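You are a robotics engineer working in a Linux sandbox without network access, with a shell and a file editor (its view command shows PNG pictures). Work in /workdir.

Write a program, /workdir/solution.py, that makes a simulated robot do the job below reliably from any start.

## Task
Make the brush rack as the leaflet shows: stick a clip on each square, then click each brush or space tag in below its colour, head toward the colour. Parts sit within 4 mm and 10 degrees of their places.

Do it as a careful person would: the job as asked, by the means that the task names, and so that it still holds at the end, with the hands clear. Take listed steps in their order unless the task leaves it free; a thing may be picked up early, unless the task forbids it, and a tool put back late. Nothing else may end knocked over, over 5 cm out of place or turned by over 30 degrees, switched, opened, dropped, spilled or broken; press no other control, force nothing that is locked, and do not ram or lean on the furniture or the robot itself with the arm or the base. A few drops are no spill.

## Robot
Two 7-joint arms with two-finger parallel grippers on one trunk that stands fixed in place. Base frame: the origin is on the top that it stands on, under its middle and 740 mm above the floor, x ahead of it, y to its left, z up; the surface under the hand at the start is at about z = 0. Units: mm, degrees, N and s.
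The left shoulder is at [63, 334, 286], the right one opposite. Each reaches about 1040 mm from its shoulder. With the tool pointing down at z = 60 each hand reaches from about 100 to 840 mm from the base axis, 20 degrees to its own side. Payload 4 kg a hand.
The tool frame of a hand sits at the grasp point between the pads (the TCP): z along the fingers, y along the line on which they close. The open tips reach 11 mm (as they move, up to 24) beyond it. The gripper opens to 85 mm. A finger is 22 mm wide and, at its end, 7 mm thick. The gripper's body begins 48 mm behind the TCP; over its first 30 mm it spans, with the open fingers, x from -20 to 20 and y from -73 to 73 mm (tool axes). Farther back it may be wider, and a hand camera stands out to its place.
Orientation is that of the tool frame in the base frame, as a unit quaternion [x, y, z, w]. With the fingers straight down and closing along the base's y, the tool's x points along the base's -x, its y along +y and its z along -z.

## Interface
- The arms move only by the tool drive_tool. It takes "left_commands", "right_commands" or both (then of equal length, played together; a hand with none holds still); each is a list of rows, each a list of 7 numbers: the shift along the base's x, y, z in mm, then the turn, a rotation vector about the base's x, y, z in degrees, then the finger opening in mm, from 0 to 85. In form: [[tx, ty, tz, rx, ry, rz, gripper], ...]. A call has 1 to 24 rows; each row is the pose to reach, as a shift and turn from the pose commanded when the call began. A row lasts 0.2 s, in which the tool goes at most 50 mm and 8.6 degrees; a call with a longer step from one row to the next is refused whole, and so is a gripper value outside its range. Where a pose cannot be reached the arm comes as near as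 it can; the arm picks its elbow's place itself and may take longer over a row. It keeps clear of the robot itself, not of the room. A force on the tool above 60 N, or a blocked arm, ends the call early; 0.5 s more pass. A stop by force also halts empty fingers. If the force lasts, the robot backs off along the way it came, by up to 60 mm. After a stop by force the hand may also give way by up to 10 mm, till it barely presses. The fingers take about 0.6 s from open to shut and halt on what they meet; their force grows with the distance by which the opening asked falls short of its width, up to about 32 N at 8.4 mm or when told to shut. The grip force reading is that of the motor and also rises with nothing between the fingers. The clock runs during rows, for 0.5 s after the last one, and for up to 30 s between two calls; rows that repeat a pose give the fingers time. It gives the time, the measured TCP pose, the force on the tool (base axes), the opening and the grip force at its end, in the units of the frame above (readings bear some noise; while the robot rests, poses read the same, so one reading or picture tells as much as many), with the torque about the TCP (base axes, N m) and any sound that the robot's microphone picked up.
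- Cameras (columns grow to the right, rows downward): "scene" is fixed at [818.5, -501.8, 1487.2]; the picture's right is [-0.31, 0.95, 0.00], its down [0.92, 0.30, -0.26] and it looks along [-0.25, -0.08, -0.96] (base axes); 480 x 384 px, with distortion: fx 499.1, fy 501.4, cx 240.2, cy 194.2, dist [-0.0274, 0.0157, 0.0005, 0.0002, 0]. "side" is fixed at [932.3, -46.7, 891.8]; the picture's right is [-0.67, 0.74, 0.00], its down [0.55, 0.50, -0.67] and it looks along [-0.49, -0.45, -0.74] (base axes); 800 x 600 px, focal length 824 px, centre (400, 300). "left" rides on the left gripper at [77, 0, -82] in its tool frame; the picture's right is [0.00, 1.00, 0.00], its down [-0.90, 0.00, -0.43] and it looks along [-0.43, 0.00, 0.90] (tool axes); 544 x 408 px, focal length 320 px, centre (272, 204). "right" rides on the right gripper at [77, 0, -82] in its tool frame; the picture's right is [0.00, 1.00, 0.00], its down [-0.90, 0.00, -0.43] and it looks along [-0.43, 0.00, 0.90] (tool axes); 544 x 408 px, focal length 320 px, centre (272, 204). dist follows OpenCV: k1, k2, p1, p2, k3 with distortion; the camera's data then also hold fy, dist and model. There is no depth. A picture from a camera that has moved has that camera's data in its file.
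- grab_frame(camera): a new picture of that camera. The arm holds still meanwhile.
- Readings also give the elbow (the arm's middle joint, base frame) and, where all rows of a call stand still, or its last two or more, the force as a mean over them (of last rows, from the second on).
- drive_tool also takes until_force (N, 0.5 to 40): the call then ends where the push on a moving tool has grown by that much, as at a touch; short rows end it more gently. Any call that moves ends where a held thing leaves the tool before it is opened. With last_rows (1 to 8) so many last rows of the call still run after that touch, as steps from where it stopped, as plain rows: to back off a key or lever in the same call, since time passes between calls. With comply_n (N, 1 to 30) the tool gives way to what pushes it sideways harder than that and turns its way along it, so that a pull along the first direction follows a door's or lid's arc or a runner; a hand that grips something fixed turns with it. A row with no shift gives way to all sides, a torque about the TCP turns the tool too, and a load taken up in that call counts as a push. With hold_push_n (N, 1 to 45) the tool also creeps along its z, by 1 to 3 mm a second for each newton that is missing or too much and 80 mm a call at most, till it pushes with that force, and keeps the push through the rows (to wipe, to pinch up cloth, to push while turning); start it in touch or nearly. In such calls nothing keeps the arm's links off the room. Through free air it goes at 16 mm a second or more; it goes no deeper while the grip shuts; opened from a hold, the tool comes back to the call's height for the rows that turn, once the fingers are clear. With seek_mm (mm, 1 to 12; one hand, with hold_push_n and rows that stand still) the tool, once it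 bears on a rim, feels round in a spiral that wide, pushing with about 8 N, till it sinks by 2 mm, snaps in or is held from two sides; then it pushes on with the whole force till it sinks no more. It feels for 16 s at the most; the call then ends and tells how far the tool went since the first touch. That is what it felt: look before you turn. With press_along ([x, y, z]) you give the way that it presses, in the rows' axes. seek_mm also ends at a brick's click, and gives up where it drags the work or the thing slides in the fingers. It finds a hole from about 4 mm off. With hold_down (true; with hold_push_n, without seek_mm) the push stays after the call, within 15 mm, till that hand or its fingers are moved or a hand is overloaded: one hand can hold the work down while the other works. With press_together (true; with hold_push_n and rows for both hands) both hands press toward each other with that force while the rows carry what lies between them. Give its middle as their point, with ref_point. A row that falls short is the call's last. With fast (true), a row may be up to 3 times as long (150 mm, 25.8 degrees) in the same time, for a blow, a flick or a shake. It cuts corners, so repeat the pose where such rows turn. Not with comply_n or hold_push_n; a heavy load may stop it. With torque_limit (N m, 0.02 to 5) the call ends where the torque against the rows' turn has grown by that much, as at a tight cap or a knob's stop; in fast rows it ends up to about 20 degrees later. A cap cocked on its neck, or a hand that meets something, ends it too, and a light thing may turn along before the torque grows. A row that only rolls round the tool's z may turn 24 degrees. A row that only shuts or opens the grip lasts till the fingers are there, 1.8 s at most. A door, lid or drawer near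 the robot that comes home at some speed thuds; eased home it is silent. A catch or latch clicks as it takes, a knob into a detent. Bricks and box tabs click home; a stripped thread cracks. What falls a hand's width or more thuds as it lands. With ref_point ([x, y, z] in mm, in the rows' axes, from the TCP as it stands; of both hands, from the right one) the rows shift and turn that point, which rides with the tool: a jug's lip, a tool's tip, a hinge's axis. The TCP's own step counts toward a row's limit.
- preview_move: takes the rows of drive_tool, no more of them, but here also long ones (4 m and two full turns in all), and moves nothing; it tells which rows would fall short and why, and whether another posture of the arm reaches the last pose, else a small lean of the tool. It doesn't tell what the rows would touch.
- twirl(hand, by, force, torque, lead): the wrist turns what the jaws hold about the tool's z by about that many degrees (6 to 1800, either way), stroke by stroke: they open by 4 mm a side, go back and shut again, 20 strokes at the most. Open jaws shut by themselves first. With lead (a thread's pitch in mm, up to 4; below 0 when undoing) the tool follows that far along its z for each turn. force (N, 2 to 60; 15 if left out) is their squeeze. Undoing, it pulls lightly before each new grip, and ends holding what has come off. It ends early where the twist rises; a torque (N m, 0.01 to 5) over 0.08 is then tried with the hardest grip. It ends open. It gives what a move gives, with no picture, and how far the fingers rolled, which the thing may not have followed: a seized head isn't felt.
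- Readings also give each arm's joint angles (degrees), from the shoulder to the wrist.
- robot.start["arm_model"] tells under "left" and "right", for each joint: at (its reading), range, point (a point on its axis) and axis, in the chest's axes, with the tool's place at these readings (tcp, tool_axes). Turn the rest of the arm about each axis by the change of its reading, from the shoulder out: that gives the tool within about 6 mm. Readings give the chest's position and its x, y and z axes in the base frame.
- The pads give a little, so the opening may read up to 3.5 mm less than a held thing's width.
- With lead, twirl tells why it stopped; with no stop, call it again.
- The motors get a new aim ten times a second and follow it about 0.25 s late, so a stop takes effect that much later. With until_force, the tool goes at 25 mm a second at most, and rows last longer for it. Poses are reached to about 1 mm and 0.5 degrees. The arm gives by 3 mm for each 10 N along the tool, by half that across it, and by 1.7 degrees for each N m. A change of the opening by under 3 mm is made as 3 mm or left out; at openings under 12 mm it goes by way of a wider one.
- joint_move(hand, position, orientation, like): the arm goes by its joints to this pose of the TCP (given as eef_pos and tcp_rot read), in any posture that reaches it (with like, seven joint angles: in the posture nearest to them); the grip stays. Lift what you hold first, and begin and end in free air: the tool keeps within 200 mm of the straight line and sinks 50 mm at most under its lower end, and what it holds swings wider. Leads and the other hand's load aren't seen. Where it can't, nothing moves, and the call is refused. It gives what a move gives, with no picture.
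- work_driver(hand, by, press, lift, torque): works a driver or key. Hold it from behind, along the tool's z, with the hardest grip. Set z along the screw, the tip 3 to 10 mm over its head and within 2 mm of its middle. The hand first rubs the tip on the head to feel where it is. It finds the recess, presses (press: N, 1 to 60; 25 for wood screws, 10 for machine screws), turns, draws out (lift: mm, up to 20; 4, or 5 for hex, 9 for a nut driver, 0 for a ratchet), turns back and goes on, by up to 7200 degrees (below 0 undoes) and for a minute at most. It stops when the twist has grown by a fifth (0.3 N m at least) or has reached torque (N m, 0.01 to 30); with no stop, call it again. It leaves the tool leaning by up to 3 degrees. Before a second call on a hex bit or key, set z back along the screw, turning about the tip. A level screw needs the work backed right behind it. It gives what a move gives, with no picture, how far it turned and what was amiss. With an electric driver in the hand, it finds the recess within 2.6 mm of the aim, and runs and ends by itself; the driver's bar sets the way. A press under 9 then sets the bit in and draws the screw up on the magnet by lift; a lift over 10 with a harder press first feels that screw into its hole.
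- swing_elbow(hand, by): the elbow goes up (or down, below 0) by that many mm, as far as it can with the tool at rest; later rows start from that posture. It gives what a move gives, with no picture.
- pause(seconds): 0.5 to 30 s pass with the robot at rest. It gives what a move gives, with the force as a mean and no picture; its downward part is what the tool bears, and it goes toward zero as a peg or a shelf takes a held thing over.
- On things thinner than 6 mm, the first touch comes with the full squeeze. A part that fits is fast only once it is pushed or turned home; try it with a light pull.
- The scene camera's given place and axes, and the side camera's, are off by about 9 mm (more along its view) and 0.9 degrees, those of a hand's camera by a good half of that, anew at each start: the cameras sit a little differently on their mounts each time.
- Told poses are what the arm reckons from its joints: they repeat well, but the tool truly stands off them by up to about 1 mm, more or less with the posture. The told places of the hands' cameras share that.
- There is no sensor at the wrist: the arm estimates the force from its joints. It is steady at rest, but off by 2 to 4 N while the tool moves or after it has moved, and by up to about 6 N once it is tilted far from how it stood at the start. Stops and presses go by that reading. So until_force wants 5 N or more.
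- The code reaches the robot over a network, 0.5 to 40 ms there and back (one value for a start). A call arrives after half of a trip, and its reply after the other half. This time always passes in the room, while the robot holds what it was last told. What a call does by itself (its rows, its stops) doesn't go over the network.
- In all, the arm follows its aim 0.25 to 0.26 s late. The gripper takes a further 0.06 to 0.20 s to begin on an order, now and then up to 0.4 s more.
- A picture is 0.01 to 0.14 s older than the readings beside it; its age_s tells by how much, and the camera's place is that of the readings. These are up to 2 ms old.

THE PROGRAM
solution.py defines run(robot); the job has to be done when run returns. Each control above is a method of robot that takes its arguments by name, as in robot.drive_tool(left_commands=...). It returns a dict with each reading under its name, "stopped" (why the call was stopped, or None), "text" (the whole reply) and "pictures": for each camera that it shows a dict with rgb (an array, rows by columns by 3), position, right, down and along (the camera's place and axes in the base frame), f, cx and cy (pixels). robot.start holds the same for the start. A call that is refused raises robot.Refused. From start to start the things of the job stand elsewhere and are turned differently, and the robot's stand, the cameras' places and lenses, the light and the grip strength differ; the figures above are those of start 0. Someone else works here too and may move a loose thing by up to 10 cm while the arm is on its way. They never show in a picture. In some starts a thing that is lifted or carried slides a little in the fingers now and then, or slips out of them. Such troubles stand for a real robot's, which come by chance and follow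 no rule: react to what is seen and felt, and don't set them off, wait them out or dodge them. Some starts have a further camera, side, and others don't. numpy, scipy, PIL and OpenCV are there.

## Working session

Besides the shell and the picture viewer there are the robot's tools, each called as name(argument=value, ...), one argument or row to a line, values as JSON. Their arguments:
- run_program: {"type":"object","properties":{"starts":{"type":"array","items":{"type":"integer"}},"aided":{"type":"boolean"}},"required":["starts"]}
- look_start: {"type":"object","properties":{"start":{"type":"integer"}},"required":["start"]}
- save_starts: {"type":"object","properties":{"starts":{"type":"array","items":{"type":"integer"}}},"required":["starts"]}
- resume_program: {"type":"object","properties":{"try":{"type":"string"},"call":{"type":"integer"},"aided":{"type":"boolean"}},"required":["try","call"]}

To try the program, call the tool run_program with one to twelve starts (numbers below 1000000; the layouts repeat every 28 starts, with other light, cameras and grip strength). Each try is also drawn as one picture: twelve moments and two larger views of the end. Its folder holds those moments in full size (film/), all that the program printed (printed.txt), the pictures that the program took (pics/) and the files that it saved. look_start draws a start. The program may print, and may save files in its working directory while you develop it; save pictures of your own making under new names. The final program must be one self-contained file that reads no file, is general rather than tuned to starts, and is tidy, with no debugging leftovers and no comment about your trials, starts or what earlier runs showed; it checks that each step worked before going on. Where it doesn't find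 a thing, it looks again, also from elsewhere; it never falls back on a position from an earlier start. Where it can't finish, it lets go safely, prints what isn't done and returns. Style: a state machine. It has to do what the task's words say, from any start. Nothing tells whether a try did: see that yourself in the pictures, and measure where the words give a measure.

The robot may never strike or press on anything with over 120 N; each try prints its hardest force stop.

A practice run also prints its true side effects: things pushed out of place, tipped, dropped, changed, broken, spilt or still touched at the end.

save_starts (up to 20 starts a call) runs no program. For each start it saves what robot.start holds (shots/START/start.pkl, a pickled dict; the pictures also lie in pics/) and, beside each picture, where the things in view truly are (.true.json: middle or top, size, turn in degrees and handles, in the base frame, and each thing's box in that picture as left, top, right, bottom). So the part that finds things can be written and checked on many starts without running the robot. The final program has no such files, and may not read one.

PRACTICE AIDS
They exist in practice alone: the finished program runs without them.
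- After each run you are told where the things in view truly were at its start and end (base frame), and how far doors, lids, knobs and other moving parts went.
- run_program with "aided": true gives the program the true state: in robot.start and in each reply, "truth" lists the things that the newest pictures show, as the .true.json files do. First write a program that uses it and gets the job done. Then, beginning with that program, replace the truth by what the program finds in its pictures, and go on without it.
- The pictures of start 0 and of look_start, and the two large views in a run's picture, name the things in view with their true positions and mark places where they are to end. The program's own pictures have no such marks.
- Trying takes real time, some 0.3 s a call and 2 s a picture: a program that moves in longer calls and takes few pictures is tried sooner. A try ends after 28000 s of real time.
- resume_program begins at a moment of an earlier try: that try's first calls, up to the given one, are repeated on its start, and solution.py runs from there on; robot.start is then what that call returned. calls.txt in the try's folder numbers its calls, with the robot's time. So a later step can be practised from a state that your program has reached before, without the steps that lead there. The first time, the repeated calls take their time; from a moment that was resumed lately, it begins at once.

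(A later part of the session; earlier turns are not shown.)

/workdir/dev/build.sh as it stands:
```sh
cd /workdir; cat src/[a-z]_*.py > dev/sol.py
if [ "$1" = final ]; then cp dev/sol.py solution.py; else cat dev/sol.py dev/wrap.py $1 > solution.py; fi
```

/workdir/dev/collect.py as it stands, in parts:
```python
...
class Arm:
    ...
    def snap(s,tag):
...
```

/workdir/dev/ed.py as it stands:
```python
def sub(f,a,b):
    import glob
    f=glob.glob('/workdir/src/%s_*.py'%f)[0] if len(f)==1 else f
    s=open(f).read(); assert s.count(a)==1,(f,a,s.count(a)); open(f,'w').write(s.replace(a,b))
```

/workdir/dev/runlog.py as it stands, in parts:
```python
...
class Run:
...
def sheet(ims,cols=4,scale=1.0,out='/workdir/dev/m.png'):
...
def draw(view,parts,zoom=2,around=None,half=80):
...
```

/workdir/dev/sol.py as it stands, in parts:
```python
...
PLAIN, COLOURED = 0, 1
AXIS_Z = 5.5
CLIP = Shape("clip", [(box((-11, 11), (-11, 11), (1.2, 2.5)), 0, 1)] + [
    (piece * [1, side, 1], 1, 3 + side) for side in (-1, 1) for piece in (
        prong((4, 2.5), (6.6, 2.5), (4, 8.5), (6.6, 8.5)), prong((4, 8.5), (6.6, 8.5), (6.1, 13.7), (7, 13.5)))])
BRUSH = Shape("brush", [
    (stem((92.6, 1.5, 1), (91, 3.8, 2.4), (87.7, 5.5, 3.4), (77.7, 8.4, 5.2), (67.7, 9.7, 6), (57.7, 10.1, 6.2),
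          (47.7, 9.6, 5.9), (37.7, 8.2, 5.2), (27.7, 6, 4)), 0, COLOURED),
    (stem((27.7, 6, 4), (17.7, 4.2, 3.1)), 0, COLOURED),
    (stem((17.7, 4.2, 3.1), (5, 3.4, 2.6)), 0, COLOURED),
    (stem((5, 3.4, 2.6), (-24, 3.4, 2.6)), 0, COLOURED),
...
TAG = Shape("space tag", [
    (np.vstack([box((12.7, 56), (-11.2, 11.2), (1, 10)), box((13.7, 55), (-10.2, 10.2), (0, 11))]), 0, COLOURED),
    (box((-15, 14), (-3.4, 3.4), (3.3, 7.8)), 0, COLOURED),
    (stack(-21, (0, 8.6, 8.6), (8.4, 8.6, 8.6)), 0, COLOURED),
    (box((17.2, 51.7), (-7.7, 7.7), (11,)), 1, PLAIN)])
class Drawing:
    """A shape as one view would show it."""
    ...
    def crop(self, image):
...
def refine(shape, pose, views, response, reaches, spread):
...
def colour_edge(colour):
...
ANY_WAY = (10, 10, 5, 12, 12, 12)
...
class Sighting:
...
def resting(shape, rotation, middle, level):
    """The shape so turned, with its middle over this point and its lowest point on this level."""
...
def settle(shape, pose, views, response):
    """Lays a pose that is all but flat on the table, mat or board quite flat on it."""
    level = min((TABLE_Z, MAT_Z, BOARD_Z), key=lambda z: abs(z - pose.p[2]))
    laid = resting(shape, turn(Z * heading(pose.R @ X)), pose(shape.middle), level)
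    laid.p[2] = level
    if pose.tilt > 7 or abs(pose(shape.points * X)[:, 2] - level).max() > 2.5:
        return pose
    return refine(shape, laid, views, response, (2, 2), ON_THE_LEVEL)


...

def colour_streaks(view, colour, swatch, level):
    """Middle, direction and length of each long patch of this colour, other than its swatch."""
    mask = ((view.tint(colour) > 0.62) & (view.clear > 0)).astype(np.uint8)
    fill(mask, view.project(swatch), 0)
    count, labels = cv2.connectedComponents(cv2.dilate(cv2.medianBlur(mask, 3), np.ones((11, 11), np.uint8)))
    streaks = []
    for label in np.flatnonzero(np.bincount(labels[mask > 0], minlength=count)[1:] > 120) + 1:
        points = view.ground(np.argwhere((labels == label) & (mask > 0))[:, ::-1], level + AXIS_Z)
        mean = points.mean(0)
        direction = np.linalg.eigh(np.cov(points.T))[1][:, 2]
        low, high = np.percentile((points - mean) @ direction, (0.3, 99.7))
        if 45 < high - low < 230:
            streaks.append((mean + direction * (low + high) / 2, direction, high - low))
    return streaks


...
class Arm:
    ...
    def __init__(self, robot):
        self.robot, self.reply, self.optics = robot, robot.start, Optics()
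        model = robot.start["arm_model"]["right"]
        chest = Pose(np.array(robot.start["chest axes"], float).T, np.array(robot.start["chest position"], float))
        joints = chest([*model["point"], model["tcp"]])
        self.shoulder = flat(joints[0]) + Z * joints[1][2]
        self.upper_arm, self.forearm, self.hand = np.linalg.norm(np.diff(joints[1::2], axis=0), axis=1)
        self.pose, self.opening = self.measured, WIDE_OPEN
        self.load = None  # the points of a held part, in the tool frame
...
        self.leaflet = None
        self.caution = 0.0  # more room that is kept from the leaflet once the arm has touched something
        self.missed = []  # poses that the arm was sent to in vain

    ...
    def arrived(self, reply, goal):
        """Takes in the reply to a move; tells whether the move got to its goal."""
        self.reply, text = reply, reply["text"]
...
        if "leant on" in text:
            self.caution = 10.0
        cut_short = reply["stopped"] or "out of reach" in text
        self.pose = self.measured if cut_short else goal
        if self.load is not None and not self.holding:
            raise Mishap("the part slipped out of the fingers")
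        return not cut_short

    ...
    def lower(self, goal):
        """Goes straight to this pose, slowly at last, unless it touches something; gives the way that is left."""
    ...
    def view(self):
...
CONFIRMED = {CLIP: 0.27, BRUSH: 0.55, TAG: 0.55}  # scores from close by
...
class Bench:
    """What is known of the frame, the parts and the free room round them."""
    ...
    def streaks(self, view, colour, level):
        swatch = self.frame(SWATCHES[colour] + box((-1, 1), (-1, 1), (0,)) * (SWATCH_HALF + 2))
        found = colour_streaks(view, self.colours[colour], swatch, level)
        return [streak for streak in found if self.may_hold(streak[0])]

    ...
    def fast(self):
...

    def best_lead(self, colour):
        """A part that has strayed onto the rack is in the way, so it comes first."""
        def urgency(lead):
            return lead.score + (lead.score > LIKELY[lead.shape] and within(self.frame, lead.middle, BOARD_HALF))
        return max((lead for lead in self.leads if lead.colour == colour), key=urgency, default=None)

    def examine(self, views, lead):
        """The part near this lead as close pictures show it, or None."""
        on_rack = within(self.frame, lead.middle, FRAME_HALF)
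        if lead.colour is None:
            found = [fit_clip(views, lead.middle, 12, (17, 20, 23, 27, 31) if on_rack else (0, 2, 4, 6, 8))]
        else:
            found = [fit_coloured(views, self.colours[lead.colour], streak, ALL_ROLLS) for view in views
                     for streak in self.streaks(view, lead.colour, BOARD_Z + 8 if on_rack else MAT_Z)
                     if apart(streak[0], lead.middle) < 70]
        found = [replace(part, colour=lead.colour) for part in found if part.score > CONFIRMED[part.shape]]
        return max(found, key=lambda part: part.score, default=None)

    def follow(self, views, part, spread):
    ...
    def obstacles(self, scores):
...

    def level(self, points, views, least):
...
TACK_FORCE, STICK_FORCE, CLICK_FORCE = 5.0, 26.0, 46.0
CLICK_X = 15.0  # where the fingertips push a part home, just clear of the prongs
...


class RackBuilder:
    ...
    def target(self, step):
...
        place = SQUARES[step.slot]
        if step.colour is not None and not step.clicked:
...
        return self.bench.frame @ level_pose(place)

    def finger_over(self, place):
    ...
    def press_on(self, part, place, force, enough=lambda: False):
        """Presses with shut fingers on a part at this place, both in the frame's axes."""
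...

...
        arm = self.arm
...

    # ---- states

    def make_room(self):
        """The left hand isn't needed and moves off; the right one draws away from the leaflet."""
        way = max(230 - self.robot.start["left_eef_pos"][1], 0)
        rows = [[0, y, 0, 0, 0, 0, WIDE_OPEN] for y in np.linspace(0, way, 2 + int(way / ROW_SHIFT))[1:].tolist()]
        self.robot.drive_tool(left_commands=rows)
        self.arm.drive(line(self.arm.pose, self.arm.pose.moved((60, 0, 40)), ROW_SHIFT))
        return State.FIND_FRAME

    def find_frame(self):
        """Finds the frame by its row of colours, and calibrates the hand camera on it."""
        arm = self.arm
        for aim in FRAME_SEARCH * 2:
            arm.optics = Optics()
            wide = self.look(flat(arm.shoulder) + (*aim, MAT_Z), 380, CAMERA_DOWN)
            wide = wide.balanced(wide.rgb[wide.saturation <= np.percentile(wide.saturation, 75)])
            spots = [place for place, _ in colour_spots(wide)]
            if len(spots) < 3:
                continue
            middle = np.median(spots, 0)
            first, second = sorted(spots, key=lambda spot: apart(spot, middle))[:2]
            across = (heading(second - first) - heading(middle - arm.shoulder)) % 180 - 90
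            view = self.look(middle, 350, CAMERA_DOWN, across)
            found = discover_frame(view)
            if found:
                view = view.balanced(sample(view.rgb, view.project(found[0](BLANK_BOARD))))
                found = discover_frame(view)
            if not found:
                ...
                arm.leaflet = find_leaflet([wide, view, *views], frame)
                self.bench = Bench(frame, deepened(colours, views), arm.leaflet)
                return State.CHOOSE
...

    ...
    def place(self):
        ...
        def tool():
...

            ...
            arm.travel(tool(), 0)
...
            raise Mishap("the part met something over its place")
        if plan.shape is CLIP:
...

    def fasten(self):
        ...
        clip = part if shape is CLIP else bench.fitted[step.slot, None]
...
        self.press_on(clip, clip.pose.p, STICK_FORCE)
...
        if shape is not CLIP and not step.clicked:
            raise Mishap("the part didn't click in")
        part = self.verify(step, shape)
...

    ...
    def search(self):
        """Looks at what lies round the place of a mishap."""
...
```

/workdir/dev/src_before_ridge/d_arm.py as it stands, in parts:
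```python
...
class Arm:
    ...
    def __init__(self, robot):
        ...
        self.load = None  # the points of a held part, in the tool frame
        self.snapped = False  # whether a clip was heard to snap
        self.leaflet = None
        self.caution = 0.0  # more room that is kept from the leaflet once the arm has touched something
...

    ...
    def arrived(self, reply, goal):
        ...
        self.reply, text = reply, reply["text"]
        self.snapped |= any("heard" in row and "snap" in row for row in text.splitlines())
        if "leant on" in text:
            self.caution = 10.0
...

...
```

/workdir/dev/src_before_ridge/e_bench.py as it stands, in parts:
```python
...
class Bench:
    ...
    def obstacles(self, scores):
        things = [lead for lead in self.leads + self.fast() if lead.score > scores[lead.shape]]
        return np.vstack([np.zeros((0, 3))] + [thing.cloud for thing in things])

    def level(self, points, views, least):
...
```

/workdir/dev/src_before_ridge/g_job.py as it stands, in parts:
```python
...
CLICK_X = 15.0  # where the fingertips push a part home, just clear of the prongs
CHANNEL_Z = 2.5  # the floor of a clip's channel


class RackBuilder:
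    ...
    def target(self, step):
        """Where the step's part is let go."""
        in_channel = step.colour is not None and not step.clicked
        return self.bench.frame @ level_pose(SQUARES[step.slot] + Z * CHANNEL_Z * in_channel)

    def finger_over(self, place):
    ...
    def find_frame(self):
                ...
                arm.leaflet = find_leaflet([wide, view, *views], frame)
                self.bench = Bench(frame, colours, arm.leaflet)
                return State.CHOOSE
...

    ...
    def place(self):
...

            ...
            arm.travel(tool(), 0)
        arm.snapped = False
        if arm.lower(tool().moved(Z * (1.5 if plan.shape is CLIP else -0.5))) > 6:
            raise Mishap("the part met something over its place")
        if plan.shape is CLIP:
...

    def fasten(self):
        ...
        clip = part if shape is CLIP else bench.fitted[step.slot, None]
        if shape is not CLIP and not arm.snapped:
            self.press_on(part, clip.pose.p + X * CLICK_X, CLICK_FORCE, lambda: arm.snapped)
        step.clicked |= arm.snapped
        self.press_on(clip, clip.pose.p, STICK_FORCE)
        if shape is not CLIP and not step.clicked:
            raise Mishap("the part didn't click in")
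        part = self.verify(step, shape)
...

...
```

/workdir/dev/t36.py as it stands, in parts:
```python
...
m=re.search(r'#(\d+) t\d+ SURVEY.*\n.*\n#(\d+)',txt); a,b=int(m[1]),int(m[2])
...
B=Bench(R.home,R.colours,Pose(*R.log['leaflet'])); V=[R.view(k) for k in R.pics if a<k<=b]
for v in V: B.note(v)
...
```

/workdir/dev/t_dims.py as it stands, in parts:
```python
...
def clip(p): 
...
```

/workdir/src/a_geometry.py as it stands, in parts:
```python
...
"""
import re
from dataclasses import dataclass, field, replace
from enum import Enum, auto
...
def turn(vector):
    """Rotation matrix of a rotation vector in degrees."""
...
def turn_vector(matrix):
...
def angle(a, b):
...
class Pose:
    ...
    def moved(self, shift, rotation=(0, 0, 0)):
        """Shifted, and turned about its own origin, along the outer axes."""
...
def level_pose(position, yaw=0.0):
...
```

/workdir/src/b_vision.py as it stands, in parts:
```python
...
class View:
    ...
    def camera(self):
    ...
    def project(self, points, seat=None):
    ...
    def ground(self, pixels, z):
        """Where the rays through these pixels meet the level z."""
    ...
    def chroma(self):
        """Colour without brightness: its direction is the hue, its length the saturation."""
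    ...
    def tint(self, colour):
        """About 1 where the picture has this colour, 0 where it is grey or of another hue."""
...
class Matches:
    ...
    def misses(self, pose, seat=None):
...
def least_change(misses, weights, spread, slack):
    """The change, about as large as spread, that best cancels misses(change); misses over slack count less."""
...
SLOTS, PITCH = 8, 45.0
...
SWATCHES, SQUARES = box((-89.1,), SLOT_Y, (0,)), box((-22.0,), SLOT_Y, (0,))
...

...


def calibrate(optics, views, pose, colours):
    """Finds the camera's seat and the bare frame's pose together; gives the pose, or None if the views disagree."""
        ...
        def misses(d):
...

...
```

```bash
cd /workdir/dev; python - <<'E'
from ed import sub
sub('b','''def calibrate(optics''','''def deepened(colours, views):
    """The colours, each deep enough that the table's wood doesn't pass for it; overexposure pales the swatches."""
    wood = [np.median(np.concatenate([v.tint(colour)[v.saturation > 0.2] for v in views])) for colour in colours]
    return colours * np.maximum(np.array(wood) / 0.53, 1)[:, None]


def calibrate(optics''')
sub('g','''Bench(frame, colours, arm.leaflet)''','''Bench(frame, deepened(colours, views), arm.leaflet)''')
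sub('e','''        things = [lead for lead in self.leads + self.fast() if lead.score > scores[lead.shape]]
        return np.vstack([np.zeros((0, 3))] + [thing.cloud for thing in things])
''','''        """The points of the parts seen with at least these scores, of each kind no more than the kit has."""
        ranked, clouds = sorted(self.leads + self.fast(), key=lambda lead: -lead.score), [np.zeros((0, 3))]
        for colour in (None, *range(SLOTS)):
            kind = [lead for lead in ranked if lead.colour == colour and lead.score > scores[lead.shape]]
            clouds += [lead.cloud for lead in kind[:SLOTS if colour is None else 1]]
        return np.vstack(clouds)
''')
sub('g','''CHANNEL_Z = 2.5  # the floor of a clip's channel
''','''MOUTH_Z = 7.0  # a part let go at this height finds its own way between the prongs, without levering the clip
''')
sub('g','''        """Where the step's part is let go."""
        in_channel = step.colour is not None and not step.clicked
        return self.bench.frame @ level_pose(SQUARES[step.slot] + Z * CHANNEL_Z * in_channel)
''','''        """Where the step's part is let go: on its square, or in the mouth of the clip that sticks there."""
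        place = SQUARES[step.slot]
        if step.colour is not None and not step.clicked:
            place = place * X + self.bench.fitted[step.slot, None].pose.p * Y + MOUTH_Z * Z
        return self.bench.frame @ level_pose(place)
''')
sub('g','''        arm.snapped = False
        if arm.lower(tool().moved(Z * (1.5 if plan.shape is CLIP else -0.5))) > 6:
''','''        arm.heard = None
        if arm.lower(tool().moved(Z * (1.5 if plan.shape is CLIP else 0))) > 5:
''')
sub('g','''        if shape is not CLIP and not arm.snapped:
            self.press_on(part, clip.pose.p + X * CLICK_X, CLICK_FORCE, lambda: arm.snapped)
        step.clicked |= arm.snapped
        self.press_on(clip, clip.pose.p, STICK_FORCE)
        if shape is not CLIP and not step.clicked:
''','''        if shape is not CLIP:
            self.click_in(part, clip)
        self.press_on(clip, clip.pose.p, STICK_FORCE)
        if shape is not CLIP and arm.heard == "pop":
            self.click_in(part, clip)
        if shape is not CLIP and not step.clicked:
''')
sub('g','''    # ---- states
''','''    def click_in(self, part, clip):
        """Pushes a part down beside the prongs till the clip is heard to snap."""
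        arm = self.arm
        if arm.heard != "snap":
            self.press_on(part, clip.pose.p + X * CLICK_X, CLICK_FORCE, lambda: arm.heard == "snap")
        if arm.heard:
            self.step.clicked = arm.heard == "snap"

    # ---- states
''')
sub('d','''        self.snapped = False  # whether a clip was heard to snap
''','''        self.heard = None  # the last sound of a clip: "snap" as it takes a part, "pop" as it lets one go
''')
sub('d','''        self.snapped |= any("heard" in row and "snap" in row for row in text.splitlines())
''','''        for sound in re.findall("snap|pop", " ".join(re.findall("heard.*", text))):
            self.heard = sound
''')
sub('a','''from dataclasses import''','''import re
from dataclasses import''')
E
cd ..; grep -n "snapped\|CHANNEL_Z" src/*.py dev/wrap.py dev/e_stress.py; sh dev/build.sh; cd dev; python - <<'E'
from ed import sub
sub('t36.py',"B=Bench(R.home,R.colours,","R.colours=deepened(R.colours,[R.view(k) for k in R.pics if k<=a][-5:]); print(np.linalg.norm(R.colours,axis=1))\nB=Bench(R.home,R.colours,")
E
for s in 195 197 110; do python t36.py 49 $s | grep -v clip; done; grep -E "^#[0-9]+ t" ../runs/049_start212/printed.txt | awk '{print $3,$4,$5}' | sort | uniq -c | sort -rn | head -8
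```

```text
[0.57 0.55 0.49 0.43 0.51 0.49 0.41 0.32]
false? brush 7 [ 311. -906.   27.] 0.90
[0.55 0.55 0.49 0.44 0.54 0.52 0.44 0.26]
false? brush 2 [ 321. -952.   27.] 0.91
false? brush 7 [ 310. -894.   26.] 0.86
false? space tag 6 [ 366. -341.   19.] 0.74
[0.63 0.58 0.57 0.47 0.59 0.55 0.46 0.35]
false? brush 7 [ 295. -937.   14.] 0.90
     13 INSPECT (7, 7)
     13 GRASP (7, 7)
     12 SET_ASIDE (7, 7)
      6 INSPECT (5, 5)
      5 GRASP (5, 5)
      3 SET_ASIDE (5, 5)
      3 INSPECT (4, 4)
      3 GRASP (4, 4)
```

```bash
cd /workdir/dev; grep -A1 -E "(INSPECT|GRASP) \(7, 7\)" ../runs/049_start212/printed.txt | grep -vE "^--|GRASP" | sed -e 's/lead .*-> //; s/| true.*//' | cut -c1-150 | paste - - - | cut -c1-230 | head -14;  grep -A1 -E "(INSPECT|GRASP) \(5, 5\)" ../runs/049_start212/printed.txt | grep -vE "^--|GRASP|INSP" | sed -e 's/lead .*-> //' | cut -c1-190; echo; grep -A2 -E "(INSPECT|GRASP) \(7, 7\)" ../runs/041_start54/printed.txt | grep -vE "^--|RECOVER" | sed -e 's/lead .*-> //; s/| true.*//' | cut -c1-150 | head -32
```

```text
#675 t1100 INSPECT (7, 7)	     brush at [ 296.9 -911.3] head -0 tilt 3 z 9.9 s 0.90 	     hold 0 rough [-65.  60.   0.  59.   0.  61.  65.] room 37 lean 0 askew [-0.  -2.3] w 19.2 pred [ 297.1 -911.3   67.2] 1 
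#691 t1131 INSPECT (7, 7)	     brush at [ 322.9 -922.2] head 0 tilt 1 z 9.7 s 0.92 	     hold 0 rough [ -64.   63.    0.   52.   -0.   65. -116.] room 34 lean 0 askew [ 0.  -1.2] w 19.2 pred [ 323.3 -922.2   66.7] 1 
#706 t1169 INSPECT (7, 7)	     brush at [ 322.6 -921.8] head -0 tilt 3 z 9.5 s 0.89 	     hold 1 rough [-71.  58.   0.  63.   0.  59.  70.] room 36 lean 0 askew [-0.  -2.8] w 22.8 pred [ 322.5 -921.9   66.6] 1 
#721 t1205 INSPECT (7, 7)	     brush at [ 322.5 -921.6] head 15 tilt 3 z 9.5 s 0.91 	     hold 1 rough [-71.  60.   0.  58.  -0.  61. -94.] room 33 lean 0 askew [ 0.  -2.5] w 22.8 pred [ 322.3 -921.8   66.8] 1 
#736 t1245 INSPECT (7, 7)	     brush at [ 322.8 -921.6] head 15 tilt 1 z 10.2 s 0.92 	     hold 4 rough [-71.  60.   0.  58.   0.  62.  -4.] room 34 lean 0 askew [-0.  -1.4] w 34.8 pred [ 322.6 -921.8   66.7] 0 
#751 t1282 INSPECT (7, 7)	     brush at [ 343.4 -911.5] head -0 tilt 3 z 9.4 s 0.89 	     hold 0 rough [-56.  71.   0.  34.  12.  83.  53.] room 32 lean 15 askew [-0.8 -3.1] w 18.8 pred [ 343.  -911.5   66.9] 1 
#766 t1316 INSPECT (7, 7)	     brush at [ 322.9 -922.3] head -0 tilt 3 z 9.7 s 0.90 	     hold 0 rough [-70.  59.   0.  62. -17.  54.  79.] room 35 lean 15 askew [ 0.6 -2.3] w 18.4 pred [ 322.9 -922.3   67.1] 1 
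#781 t1354 INSPECT (7, 7)	     brush at [ 322.  -921.7] head -0 tilt 1 z 9.9 s 0.92 	     hold 4 rough [-70.  55.   0.  70.   2.  51. 159.] room 43 lean 5 askew [-0.1 -0.7] w 34.8 pred [ 321.9 -922.1   66.7] 1 
#797 t1400 INSPECT (7, 7)	     brush at [ 342.6 -911.8] head -0 tilt 3 z 9.3 s 0.89 	     hold 1 rough [-64.  67.   0.  44.  11.  80.  61.] room 27 lean 16 askew [0.5 2. ] w 22.8 pred [ 342.8 -911.6   67.1] 5 
#813 t1444 INSPECT (7, 7)	     brush at [ 322.8 -921.8] head -0 tilt 3 z 9.5 s 0.89 	     hold 0 rough [ -70.   59.    0.   62.  -17.   54. -100.] room 35 lean 15 askew [-0.7 -2.7] w 18.4 pred [ 323.  -921.8   67. ] 1 
#828 t1489 INSPECT (7, 7)	     brush at [ 322.2 -921.9] head -0 tilt 1 z 10.2 s 0.92 	     hold 1 rough [-78.  56.   0.  69. -19.  53.  89.] room 37 lean 15 askew [ 0.1 -0.5] w 22.8 pred [ 322.2 -921.9   66.7] 1 
#843 t1534 INSPECT (7, 7)	     brush at [ 323.1 -921.5] head 15 tilt 4 z 9.4 s 0.91 	     hold 4 rough [-70.  51.   0.  80.   2.  34.  -7.] room 49 lean 15 askew [ 0.2 -0.8] w 34.8 pred [ 322.9 -921.4   66.7] 3 
#858 t1577 INSPECT (7, 7)	     brush at [ 342.2 -911.2] head 1 tilt 0 z 8.0 s 0.90 	     hold 0 direct [-62.  63.   0.  52.   0.  65.  62.] room 36 lean 0 askew [ 0. -0.] w 19.2 pred [ 342.6 -911.2   66.6] 0 
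     brush at [  345. -1080.] head 146 tilt 36 z 7.1 s 0.95 | true brush [344.0, -1083.0, 18.0] yaw -128.0 tilt 34
     hold 0 rough [-82.  63.   0.  72. -74.  31. 106.] room 21 lean 45 askew [-24.5  24.5] w 10.0 pred [  344.  -1081.3    13.1] 7 | true brush [341.0, -1087.0, 16.0] yaw -169.0 tilt 86
     brush at [  343.3 -1082.5] head 142 tilt 96 z 15.7 s 0.91 | true brush [340.0, -1087.0, 15.0] yaw 136.0 tilt 90
     hold 2 rough [-74.  75.   0.  26.  -9.  67.  38.] room 2 lean 15 askew [-1.5  5.7] w 10.0 pred [  343.4 -1082.8    75.4] 90 | true brush [340.0, -1088.0, 75.0] yaw 126.0 tilt 91
     brush at [ 379.5 -354. ] head 107 tilt 96 z 20.0 s 0.97 | true brush [374.0, -356.0, 18.0] yaw -59.0 tilt 90
     hold 3 rough [-23.  34.   0. 125. -25.  26. -26.] room 79 lean 11 askew [0.2 0.9] w 24.0 pred [ 379.4 -353.7   71.3] 95 | true brush [373.0, -355.0, 72.0] yaw -54.0 tilt 90
     brush at [ 414.5 -344. ] head 65 tilt 171 z 26.9 s 1.00 | true brush [415.0, -345.0, 14.0] yaw -25.0 tilt 173
     hold 0 rough [  0.  37.   0. 116.  -4.  32.  68.] room 90 lean 5 askew [-0.   1.2] w 19.2 pred [ 414.6 -343.7   72.2] 172 | true brush [414.0, -344.0, 68.0] yaw -24.0 tilt 173
     brush at [ 353.2 -342.7] head 73 tilt 0 z 8.0 s 0.97 | true brush [353.0, -343.0, 20.0] yaw 163.0 tilt 0
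     brush at [ 353.6 -342.4] head 73 tilt 0 z 8.0 s 0.95 | true brush [353.0, -343.0, 20.0] yaw 163.0 tilt 0
     hold 0 direct [  3.  31.   0. 133.   0.  16.  70.] room 91 lean 0 askew [-0. -0.] w 19.2 pred [ 353.6 -342.2   66.6] 0 | true brush [353.0, -343.0, 73.0] yaw 163.0 tilt 0

#661 t1056 INSPECT (7, 7)
     brush at [ 297.1 -938.2] head 0 tilt 3 z 10.3 s 0.83 
#667 t1066 GRASP (7, 7)
     #672 ['stopped in row 2 (right hand): the held thing left the tool; the commanded pose is now the measured one'] F [1.1, -1.6, 1.5] w 0.0 [327.7,
     hold 0 rough [-66.  64.   0.  50.   0.  66.  67.] room 45 lean 0 askew [-0.  -2.5] w 0.0 pred [ 298.  -940.    22.9] 1 
#676 t1086 INSPECT (7, 7)
     brush at [ 319.8 -845.3] head -1 tilt 0 z 17.0 s 0.84 
#680 t1094 GRASP (7, 7)
grasp, the brush or tag of square 8: the fingers can't get at the part
#682 t1104 INSPECT (7, 7)
     brush at [ 319.6 -845.3] head -1 tilt 0 z 17.0 s 0.79 
#686 t1111 GRASP (7, 7)
grasp, the brush or tag of square 8: the fingers can't get at the part
#688 t1121 INSPECT (7, 7)
     brush at [ 319.9 -845.1] head -1 tilt 0 z 17.0 s 0.81 
#692 t1129 GRASP (7, 7)
grasp, the brush or tag of square 8: the fingers can't get at the part
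#694 t1138 INSPECT (7, 7)
     brush at [ 296.9 -939.7] head 4 tilt 1 z 10.8 s 0.83 
#698 t1145 GRASP (7, 7)
     #703 ['stopped in row 2 (right hand): the held thing left the tool; the commanded pose is now the measured one'] F [1.2, -0.8, 1.1] w 0.0 [327.3,
     hold 0 rough [ -66.   63.    0.   51.   -0.   66. -110.] room 45 lean 0 askew [-0.   0.6] w 0.0 pred [ 297.7 -941.    22.4] 1 
#707 t1175 INSPECT (7, 7)
     brush at [ 296.1 -941.3] head 5 tilt 3 z 10.2 s 0.84 
#711 t1183 GRASP (7, 7)
     hold 1 rough [-74.  60.   0.  58.   0.  62.  79.] room 42 lean 0 askew [ 0.  -3.3] w 22.9 pred [ 296.  -941.4   67.5] 1 
#717 t1201 SET_ASIDE (7, 7)
#722 t1213 INSPECT (7, 7)
     brush at [ 386.7 -417.1] head 0 tilt 0 z 8.0 s 0.73 
#727 t1224 GRASP (7, 7)
     hold 0 direct [-14.  35.   0. 121.   0.  24.  14.] room 94 lean 0 askew [-0. -0.] w 19.1 pred [ 386.7 -417.1   66.6] 0 
#733 t1236 PLACE (7, 7)
```

```bash
cd /workdir/dev; cat > t38.py <<'E'
from runlog import *
ims=[]
for n,st,a,b,xy in ((49,212,706,712,(322,-922)),(41,54,661,667,(297,-938)),(41,54,676,680,(320,-845))):
    R=Run(n,st); V=[R.view(k) for k in R.pics if a<k<=b][:2]; B=Bench(R.frame,R.colours,Pose(*R.log['leaflet']))
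    lead=Sighting(BRUSH,level_pose((xy[0]-18,xy[1],8)),1,7); p=B.examine(V,lead); print(p and (p.pose.p,turn_vector(p.pose.R),p.score),R.colours[7],R.colours[0])
    for v in V:
        im=draw(v,[(p.shape,p.pose)] if p else [],2,lead.middle,135); ims.append(im)
    v=V[1]; u,w=np.clip(v.project(lead.middle),135,np.array(v.shape[::-1])-135).astype(int)
    ims.append(cv2.resize(cv2.cvtColor((v.tint(R.colours[7])*230).astype(np.uint8),cv2.COLOR_GRAY2BGR)[w-135:w+135,u-135:u+135],None,fx=2,fy=2))
sheet(ims,3,0.9)
E
python t38.py
```

```text
(array([ 304.7 , -921.31,    9.46]), array([ 2.75, -0.66, -0.48]), np.float64(0.8919793887377054)) [ 0.31 -0.13] [ 0.65 -0.01]
(array([ 279.26, -938.  ,   10.33]), array([ 2.47, -0.94,  0.22]), np.float64(0.831518798970734)) [ 0.3  -0.11] [ 0.64 -0.01]
(array([ 301.88, -844.99,   17.  ]), array([ 0.  ,  0.  , -0.91]), np.float64(0.8394627602594658)) [ 0.3  -0.11] [ 0.64 -0.01]
```

View /workdir/dev/m.png

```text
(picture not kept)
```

```bash
cd /workdir/dev; cat > t39.py <<'E'
from runlog import *
from multiprocessing import Pool
def job(d):
    n,st=d.split('/')[-1].split('_start'); R=Run(int(n),st); txt=open(d+'/printed.txt').read(); out=[]
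    for m in re.finditer(r'#(\d+) t\d+ INSPECT \(\d, (\w+)\)\n.*-> (\w+).*? at \[(.*?)\] head (\S+) tilt (\d) z (\S+) .*\n#(\d+)',txt):
        a,b=int(m[1]),int(m[8]); V=[R.view(k) for k in R.pics if a<k<=b][:2]; shape={'clip':CLIP,'brush':BRUSH,'space':TAG}[m[3]]
        if not 7.9<float(m[7])<11.5 or int(m[6])>4: continue
        pose=resting(shape,turn(Z*float(m[5])),np.array([*map(float,m[4].split()),0]),8); pose.p[2]=8
        c=-1 if shape is CLIP else int(m[2])
        p=refine(shape,pose,V,any_edge if c<0 else colour_edge(R.colours[c]),(3,2,2) if c<0 else (4,4,3,2,2),(3,3,3,8,8,8) if c<0 else ANY_WAY)
        out.append((int(n),int(st),c,*p.p,abs(p(shape.points*X)[:,2]-8).max(),p.tilt,angle(V[0].camera.p-p.p,V[1].camera.p-p.p)))
    return out
if __name__=='__main__':
    cv2.setNumThreads(1); np.set_printoptions(threshold=99999,precision=1)
    ds=[d for d in sorted(glob.glob('/workdir/runs/04[19]_*')+glob.glob('/workdir/runs/03[67]_*')) if d[-11:]!='041_start53']
    A=np.array(sum(Pool(2).map(job,ds,1),[])); np.save('z.npy',A)
    for c in range(-1,8):
        for nm,S in (('y<-850',A[:,4]<-850),('rest',A[:,4]>=-850)):
            B=A[(A[:,2]==c)&S]
            if len(B)>2: print(c,nm,len(B),'z %.1f sd %.1f  worst end %.1f  tilt max %.1f stereo %.0f min %.0f'%(B[:,5].mean(),B[:,5].std(),B[:,6].max(),B[:,7].max(),B[:,8].mean(),B[:,8].min()))
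    print(A[(A[:,6]>2.3)&(A[:,1]!=212)])
E
OMP_NUM_THREADS=1 python t39.py
```

```text
-1 y<-850 77 z 8.6 sd 0.5  worst end 2.0  tilt max 4.2 stereo 36 min 34
-1 rest 253 z 8.4 sd 0.5  worst end 2.3  tilt max 6.4 stereo 35 min 33
0 rest 48 z 8.5 sd 0.5  worst end 2.3  tilt max 3.3 stereo 35 min 33
1 rest 39 z 8.7 sd 0.5  worst end 1.9  tilt max 5.4 stereo 35 min 33
2 y<-850 31 z 9.3 sd 0.5  worst end 3.4  tilt max 5.3 stereo 35 min 32
2 rest 21 z 9.5 sd 0.5  worst end 3.4  tilt max 2.8 stereo 35 min 32
3 rest 45 z 8.4 sd 0.6  worst end 2.1  tilt max 3.1 stereo 35 min 33
4 y<-850 56 z 8.4 sd 0.7  worst end 1.8  tilt max 6.2 stereo 36 min 33
4 rest 24 z 8.5 sd 0.3  worst end 1.5  tilt max 3.9 stereo 35 min 34
5 y<-850 27 z 8.5 sd 0.7  worst end 2.3  tilt max 2.6 stereo 36 min 34
5 rest 21 z 8.5 sd 0.6  worst end 2.0  tilt max 1.6 stereo 35 min 32
6 rest 54 z 8.4 sd 0.5  worst end 1.9  tilt max 1.9 stereo 35 min 31
7 y<-850 65 z 9.6 sd 0.6  worst end 6.5  tilt max 3.7 stereo 35 min 32
7 rest 8 z 9.1 sd 0.3  worst end 2.2  tilt max 3.0 stereo 35 min 32
[[   36.     14.      2.    304.9  -980.      9.5     2.4     2.5    35.5]
 [   36.     19.      7.    333.1  -908.7     9.4     2.4     2.1    34.6]
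 [   36.     23.      7.    339.   -909.8     9.8     2.4     0.9    35.6]
 [   36.      8.      2.    580.   -942.7     9.7     2.6     1.2    37.1]
 [   37.     21.      7.    325.2  -915.7     9.7     3.4     2.9    34.5]
 [   37.      9.      7.    287.2  -850.6     9.9     4.2     3.3    34.1]
 [   37.      9.      7.    312.8  -862.     10.1     5.      3.     34.1]
 [   37.      9.      7.    314.3  -870.4    10.9     6.5     3.4    34.3]
 [   37.      9.      7.    314.8  -874.     10.3     5.2     2.8    34.4]
 [   37.      9.      7.    313.   -869.8     9.8     4.6     3.1    33.9]
 [   37.      9.      7.    342.6  -871.3    10.      4.2     2.8    34.1]
 [   41.     38.      2.    331.7  -938.5    10.1     2.6     2.2    34.5]
 [   41.     38.      7.    243.2 -1082.4     8.5     2.3     1.3    36.6]
 [   41.     38.      7.    332.1  -906.4     9.3     2.3     1.1    36. ]
 [   41.     49.      0.    413.2  -341.9     9.4     2.3     0.8    35.7]
 [   41.     49.      7.    326.1  -915.3    10.2     3.2     2.7    34.1]
 [   41.     49.      7.    325.4  -910.7    10.1     3.3     2.6    34. ]
 [   41.     49.      7.    325.   -910.7    10.1     3.3     1.4    35.6]
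 [   41.     49.      7.    315.8  -916.      9.8     3.      2.9    33.9]
 [   41.     49.      7.    335.8  -901.1    10.3     3.8     3.3    34.1]
 [   41.     50.      7.    334.6  -923.1    10.3     2.8     1.3    36.9]
 [   41.     54.      2.    521.9  -964.5     9.9     2.4     3.3    34.2]
 [   41.     54.      2.    457.9  -371.5    10.4     3.3     1.4    36.3]
 [   41.     54.      7.    279.2  -938.     10.3     3.9     2.7    32.4]
 [   41.     54.      7.    279.1  -940.9    10.8     4.5     1.2    34.3]
 [   41.     54.      7.    278.3  -942.4    10.2     4.      3.5    32.8]
 [   49.    108.      7.    286.8  -950.7     9.8     2.7     1.9    32.2]
 [   49.    110.      2.    457.4  -371.4     9.7     2.9     0.9    36.2]
 [   49.    183.      7.    339.8  -917.3     9.7     2.7     0.6    36.9]
 [   49.    197.      7.    287.7  -900.7    10.8     2.8     3.7    32.8]
 [   49.    222.      2.    456.2  -370.6     9.8     2.9     1.9    36.5]
 [   49.    222.      7.    278.2  -938.1     9.3     2.5     2.4    35.2]
 [   49.    234.      2.    264.4  -921.4     9.8     3.4     2.6    33.3]
 [   49.    234.      2.    312.6  -916.6     9.7     2.6     1.9    35.8]
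 [   49.    234.      7.    243.5 -1082.2     9.3     3.2     1.9    34.8]
 [   49.    234.      7.    332.6  -906.9     9.7     2.6     1.     36.1]
 [   49.    234.      7.    322.2  -917.9     9.8     2.4     3.     34.8]
 [   49.     53.      2.    441.7  -359.7    10.      3.      1.5    35.9]
 [   49.     53.      2.    446.9  -334.7    10.      3.1     2.2    34.7]
 [   49.     53.      2.    445.8  -334.8    10.2     3.4     2.     36.2]
 [   49.     53.      7.    288.8  -902.7     9.4     2.6     2.1    34.1]
 [   49.     53.      7.    315.   -912.5     9.5     2.4     1.2    36.1]]
```

```bash
cd /workdir/dev; cp ../src/b_vision.py /tmp/b_vision.bak; python - <<'E'
from ed import sub
sub('b','''    """The pose moved onto its matches; spread limits its shifts and turns along the base's axes."""
    if not matches:
        return pose
    change = least_change(lambda d: np.concatenate([m.misses(pose.moved(d[:3], d[3:])) for m in matches]),
                          np.concatenate([m.weights for m in matches]), spread, slack)
    return pose.moved(change[:3], change[3:])
''','''    """The pose moved onto its matches; spread limits its shifts and turns along the base's axes."""
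    if not matches:
        return pose
    change = least_change(lambda d: np.concatenate([m.misses(pose.moved(d[:3], d[3:6])) for m in matches]) + d[6],
                          np.concatenate([m.weights for m in matches]), (*spread, BLOOM), slack)
    return pose.moved(change[:3], change[3:6])
''')
sub('b','''# ---------------------------------------------------------------- fitting models to edges

''','''# ---------------------------------------------------------------- fitting models to edges

BLOOM = 0.3  # by about so many pixels blur lets a bright thing seem larger all round


''')
E
cd ..; sh dev/build.sh; cd dev; OMP_NUM_THREADS=1 python t39.py | head -40
```

```text
-1 y<-850 77 z 8.6 sd 0.5  worst end 2.0  tilt max 3.9 stereo 36 min 34
-1 rest 253 z 8.4 sd 0.5  worst end 2.1  tilt max 4.9 stereo 35 min 33
0 rest 48 z 8.2 sd 0.6  worst end 2.4  tilt max 1.7 stereo 35 min 33
1 rest 39 z 8.4 sd 0.5  worst end 1.9  tilt max 2.4 stereo 35 min 33
2 y<-850 31 z 8.4 sd 0.5  worst end 1.9  tilt max 2.3 stereo 35 min 32
2 rest 21 z 8.4 sd 0.3  worst end 1.8  tilt max 1.2 stereo 35 min 32
3 rest 45 z 8.2 sd 0.6  worst end 2.3  tilt max 2.0 stereo 34 min 33
4 y<-850 56 z 8.4 sd 0.7  worst end 2.0  tilt max 8.0 stereo 36 min 33
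4 rest 24 z 8.5 sd 0.3  worst end 1.6  tilt max 3.3 stereo 35 min 34
5 y<-850 27 z 8.2 sd 0.7  worst end 2.2  tilt max 1.8 stereo 36 min 34
5 rest 21 z 8.2 sd 0.6  worst end 2.3  tilt max 1.3 stereo 35 min 32
6 rest 54 z 8.1 sd 0.5  worst end 1.7  tilt max 1.3 stereo 35 min 31
7 y<-850 65 z 8.4 sd 0.5  worst end 3.6  tilt max 2.5 stereo 35 min 32
7 rest 8 z 8.4 sd 0.3  worst end 1.9  tilt max 1.7 stereo 35 min 32
[[   37.     21.      7.    325.1  -915.5     8.6     2.3     1.4    34.3]
 [   37.      6.      5.    467.9  -373.2     8.9     2.3     1.1    34.4]
 [   37.      9.      7.    313.7  -870.1     9.1     3.6     1.6    34. ]
 [   41.     49.      0.    413.3  -341.8     9.      2.4     0.9    35.6]
 [   41.     49.      7.    325.9  -915.3     9.4     3.      1.8    34. ]
 [   41.     49.      7.    325.4  -910.6     9.4     2.8     1.6    33.9]
 [   41.     49.      7.    324.9  -910.6     9.5     2.9     1.4    35.5]
 [   41.     49.      7.    315.7  -915.9     8.9     2.4     1.6    33.7]
 [   41.     49.      7.    335.7  -901.1     9.5     3.2     1.9    34. ]
 [   49.    234.      7.    243.1 -1082.1     8.6     2.8     2.1    34.7]]
```

```bash
cd /workdir/dev; python - <<'E'
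from ed import sub
sub('c',"[:, 2] - level).max() > 2.5:","[:, 2] - level).max() > 3.7:")
sub('c','''def colour_streaks(view, colour, swatch, level):
    """Middle, direction and length of each long patch of this colour, other than its swatch."""
''','''def colour_streaks(view, colour, palette, swatch, level):
    """Middle, direction and length of each long patch of this colour of the palette, other than its swatch."""
''')
sub('c','''        points = view.ground(np.argwhere((labels == label) & (mask > 0))[:, ::-1], level + AXIS_Z)
''','''        patch = (labels == label) & (mask > 0)
        seen = np.median(view.chroma[patch], 0)
        if np.linalg.norm(palette - seen, axis=1).min() < 0.5 * np.linalg.norm(colour - seen):
            continue
        points = view.ground(np.argwhere(patch)[:, ::-1], level + AXIS_Z)
''')
sub('e',"colour_streaks(view, self.colours[colour], swatch, level)","colour_streaks(view, self.colours[colour], self.colours, swatch, level)")
sub('e','''        """The part near this lead as close pictures show it, or None."""''','''        """The loose part near this lead as close pictures show it, or None."""''')
sub('e','''        found = [replace(part, colour=lead.colour) for part in found if part.score > CONFIRMED[part.shape]]
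        return max(found, key=lambda part: part.score, default=None)
''','''        found = [part for part in found if part.score > CONFIRMED[part.shape] and not self.is_fast(part)]
        return replace(max(found, key=lambda part: part.score), colour=lead.colour) if found else None
''')
sub('e','''    def best_lead(self, colour):''','''    def is_fast(self, part):
        """Whether this is just one of the fitted parts seen again."""
        return any(fast.shape is part.shape and np.linalg.norm(fast.middle - part.middle) < 7 for fast in self.fast())

    def best_lead(self, colour):''')
E
cd ..; sh dev/build.sh; awk 'length>120{print FILENAME": "FNR": "length}' src/*.py; cd dev; python t38.py; cat > t40.py <<'E'
# how near do true streaks come to being rejected as another colour?
from runlog import *
from multiprocessing import Pool
def job(d):
    n,st=d.split('/')[-1].split('_start'); R=Run(int(n),st); txt=open(d+'/printed.txt').read(); out=[]
    a=int(re.search(r'#(\d+) t\d+ SURVEY',txt)[1]); C=deepened(R.colours,[R.view(k) for k in R.pics if k<=a][-5:])
    for m in re.finditer(r'#(\d+) t\d+ INSPECT \(\d, (\d)\)\n.*-> (\w+).*? at \[(.*?)\] head (\S+) tilt (\d) z (\S+) .*\n#(\d+)',txt):
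        a,b=int(m[1]),int(m[8]); shape={'brush':BRUSH,'space':TAG}[m[3]]; c=int(m[2])
        pose=resting(shape,turn(Z*float(m[5])),np.array([*map(float,m[4].split()),0]),float(m[7]))
        for v in [R.view(k) for k in R.pics if a<k<=b][:2]:
            D=Drawing(shape,pose,v); p=(D.shading==COLOURED)&(D.crop(v.tint(C[c]))>0.62)
            if p.sum()>100:
                e=np.linalg.norm(C-np.median(D.crop(v.chroma)[p],0),axis=1); o=e.copy(); o[c]=9
                out.append((int(n),int(st),v.picture['n'],c,o.argmin(),o.min()/e[c]))
    return out
if __name__=='__main__':
    cv2.setNumThreads(1)
    ds=[d for d in sorted(glob.glob('/workdir/runs/04[19]_*')+glob.glob('/workdir/runs/03[67]_*')) if d[-11:]!='041_start53']
    A=np.array(sum(Pool(2).map(job,ds,1),[])); print(len(A)); print(A[np.argsort(A[:,5])[:14]])
E
OMP_NUM_THREADS=1 python t40.py
```

```text
(array([ 304.3 , -921.04,    8.  ]), array([ 0.  ,  0.  , -0.01]), np.float64(0.9007298528456673)) [ 0.31 -0.13] [ 0.65 -0.01]
(array([ 278.52, -937.31,    8.  ]), array([0.  , 0.  , 0.49]), np.float64(0.8160888097694665)) [ 0.3  -0.11] [ 0.64 -0.01]
None [ 0.3  -0.11] [ 0.64 -0.01]
986
[[ 41.    54.   692.     7.     0.     0.02]
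 [ 41.    54.   686.     7.     0.     0.02]
 [ 41.    54.   684.     7.     0.     0.02]
 [ 41.    54.   680.     7.     0.     0.03]
 [ 41.    54.   690.     7.     0.     0.04]
 [ 41.    54.   678.     7.     0.     0.04]
 [ 41.    49.   810.     7.     0.     0.07]
 [ 41.    49.   808.     7.     0.     0.1 ]
 [ 41.    38.   420.     2.     1.     1.46]
 [ 49.   197.   731.     2.     1.     1.65]
 [ 36.    23.   654.     1.     2.     1.68]
 [ 41.    38.   422.     2.     1.     1.73]
 [ 41.    38.   439.     2.     1.     1.9 ]
 [ 41.    55.   396.     2.     1.     1.97]]
```

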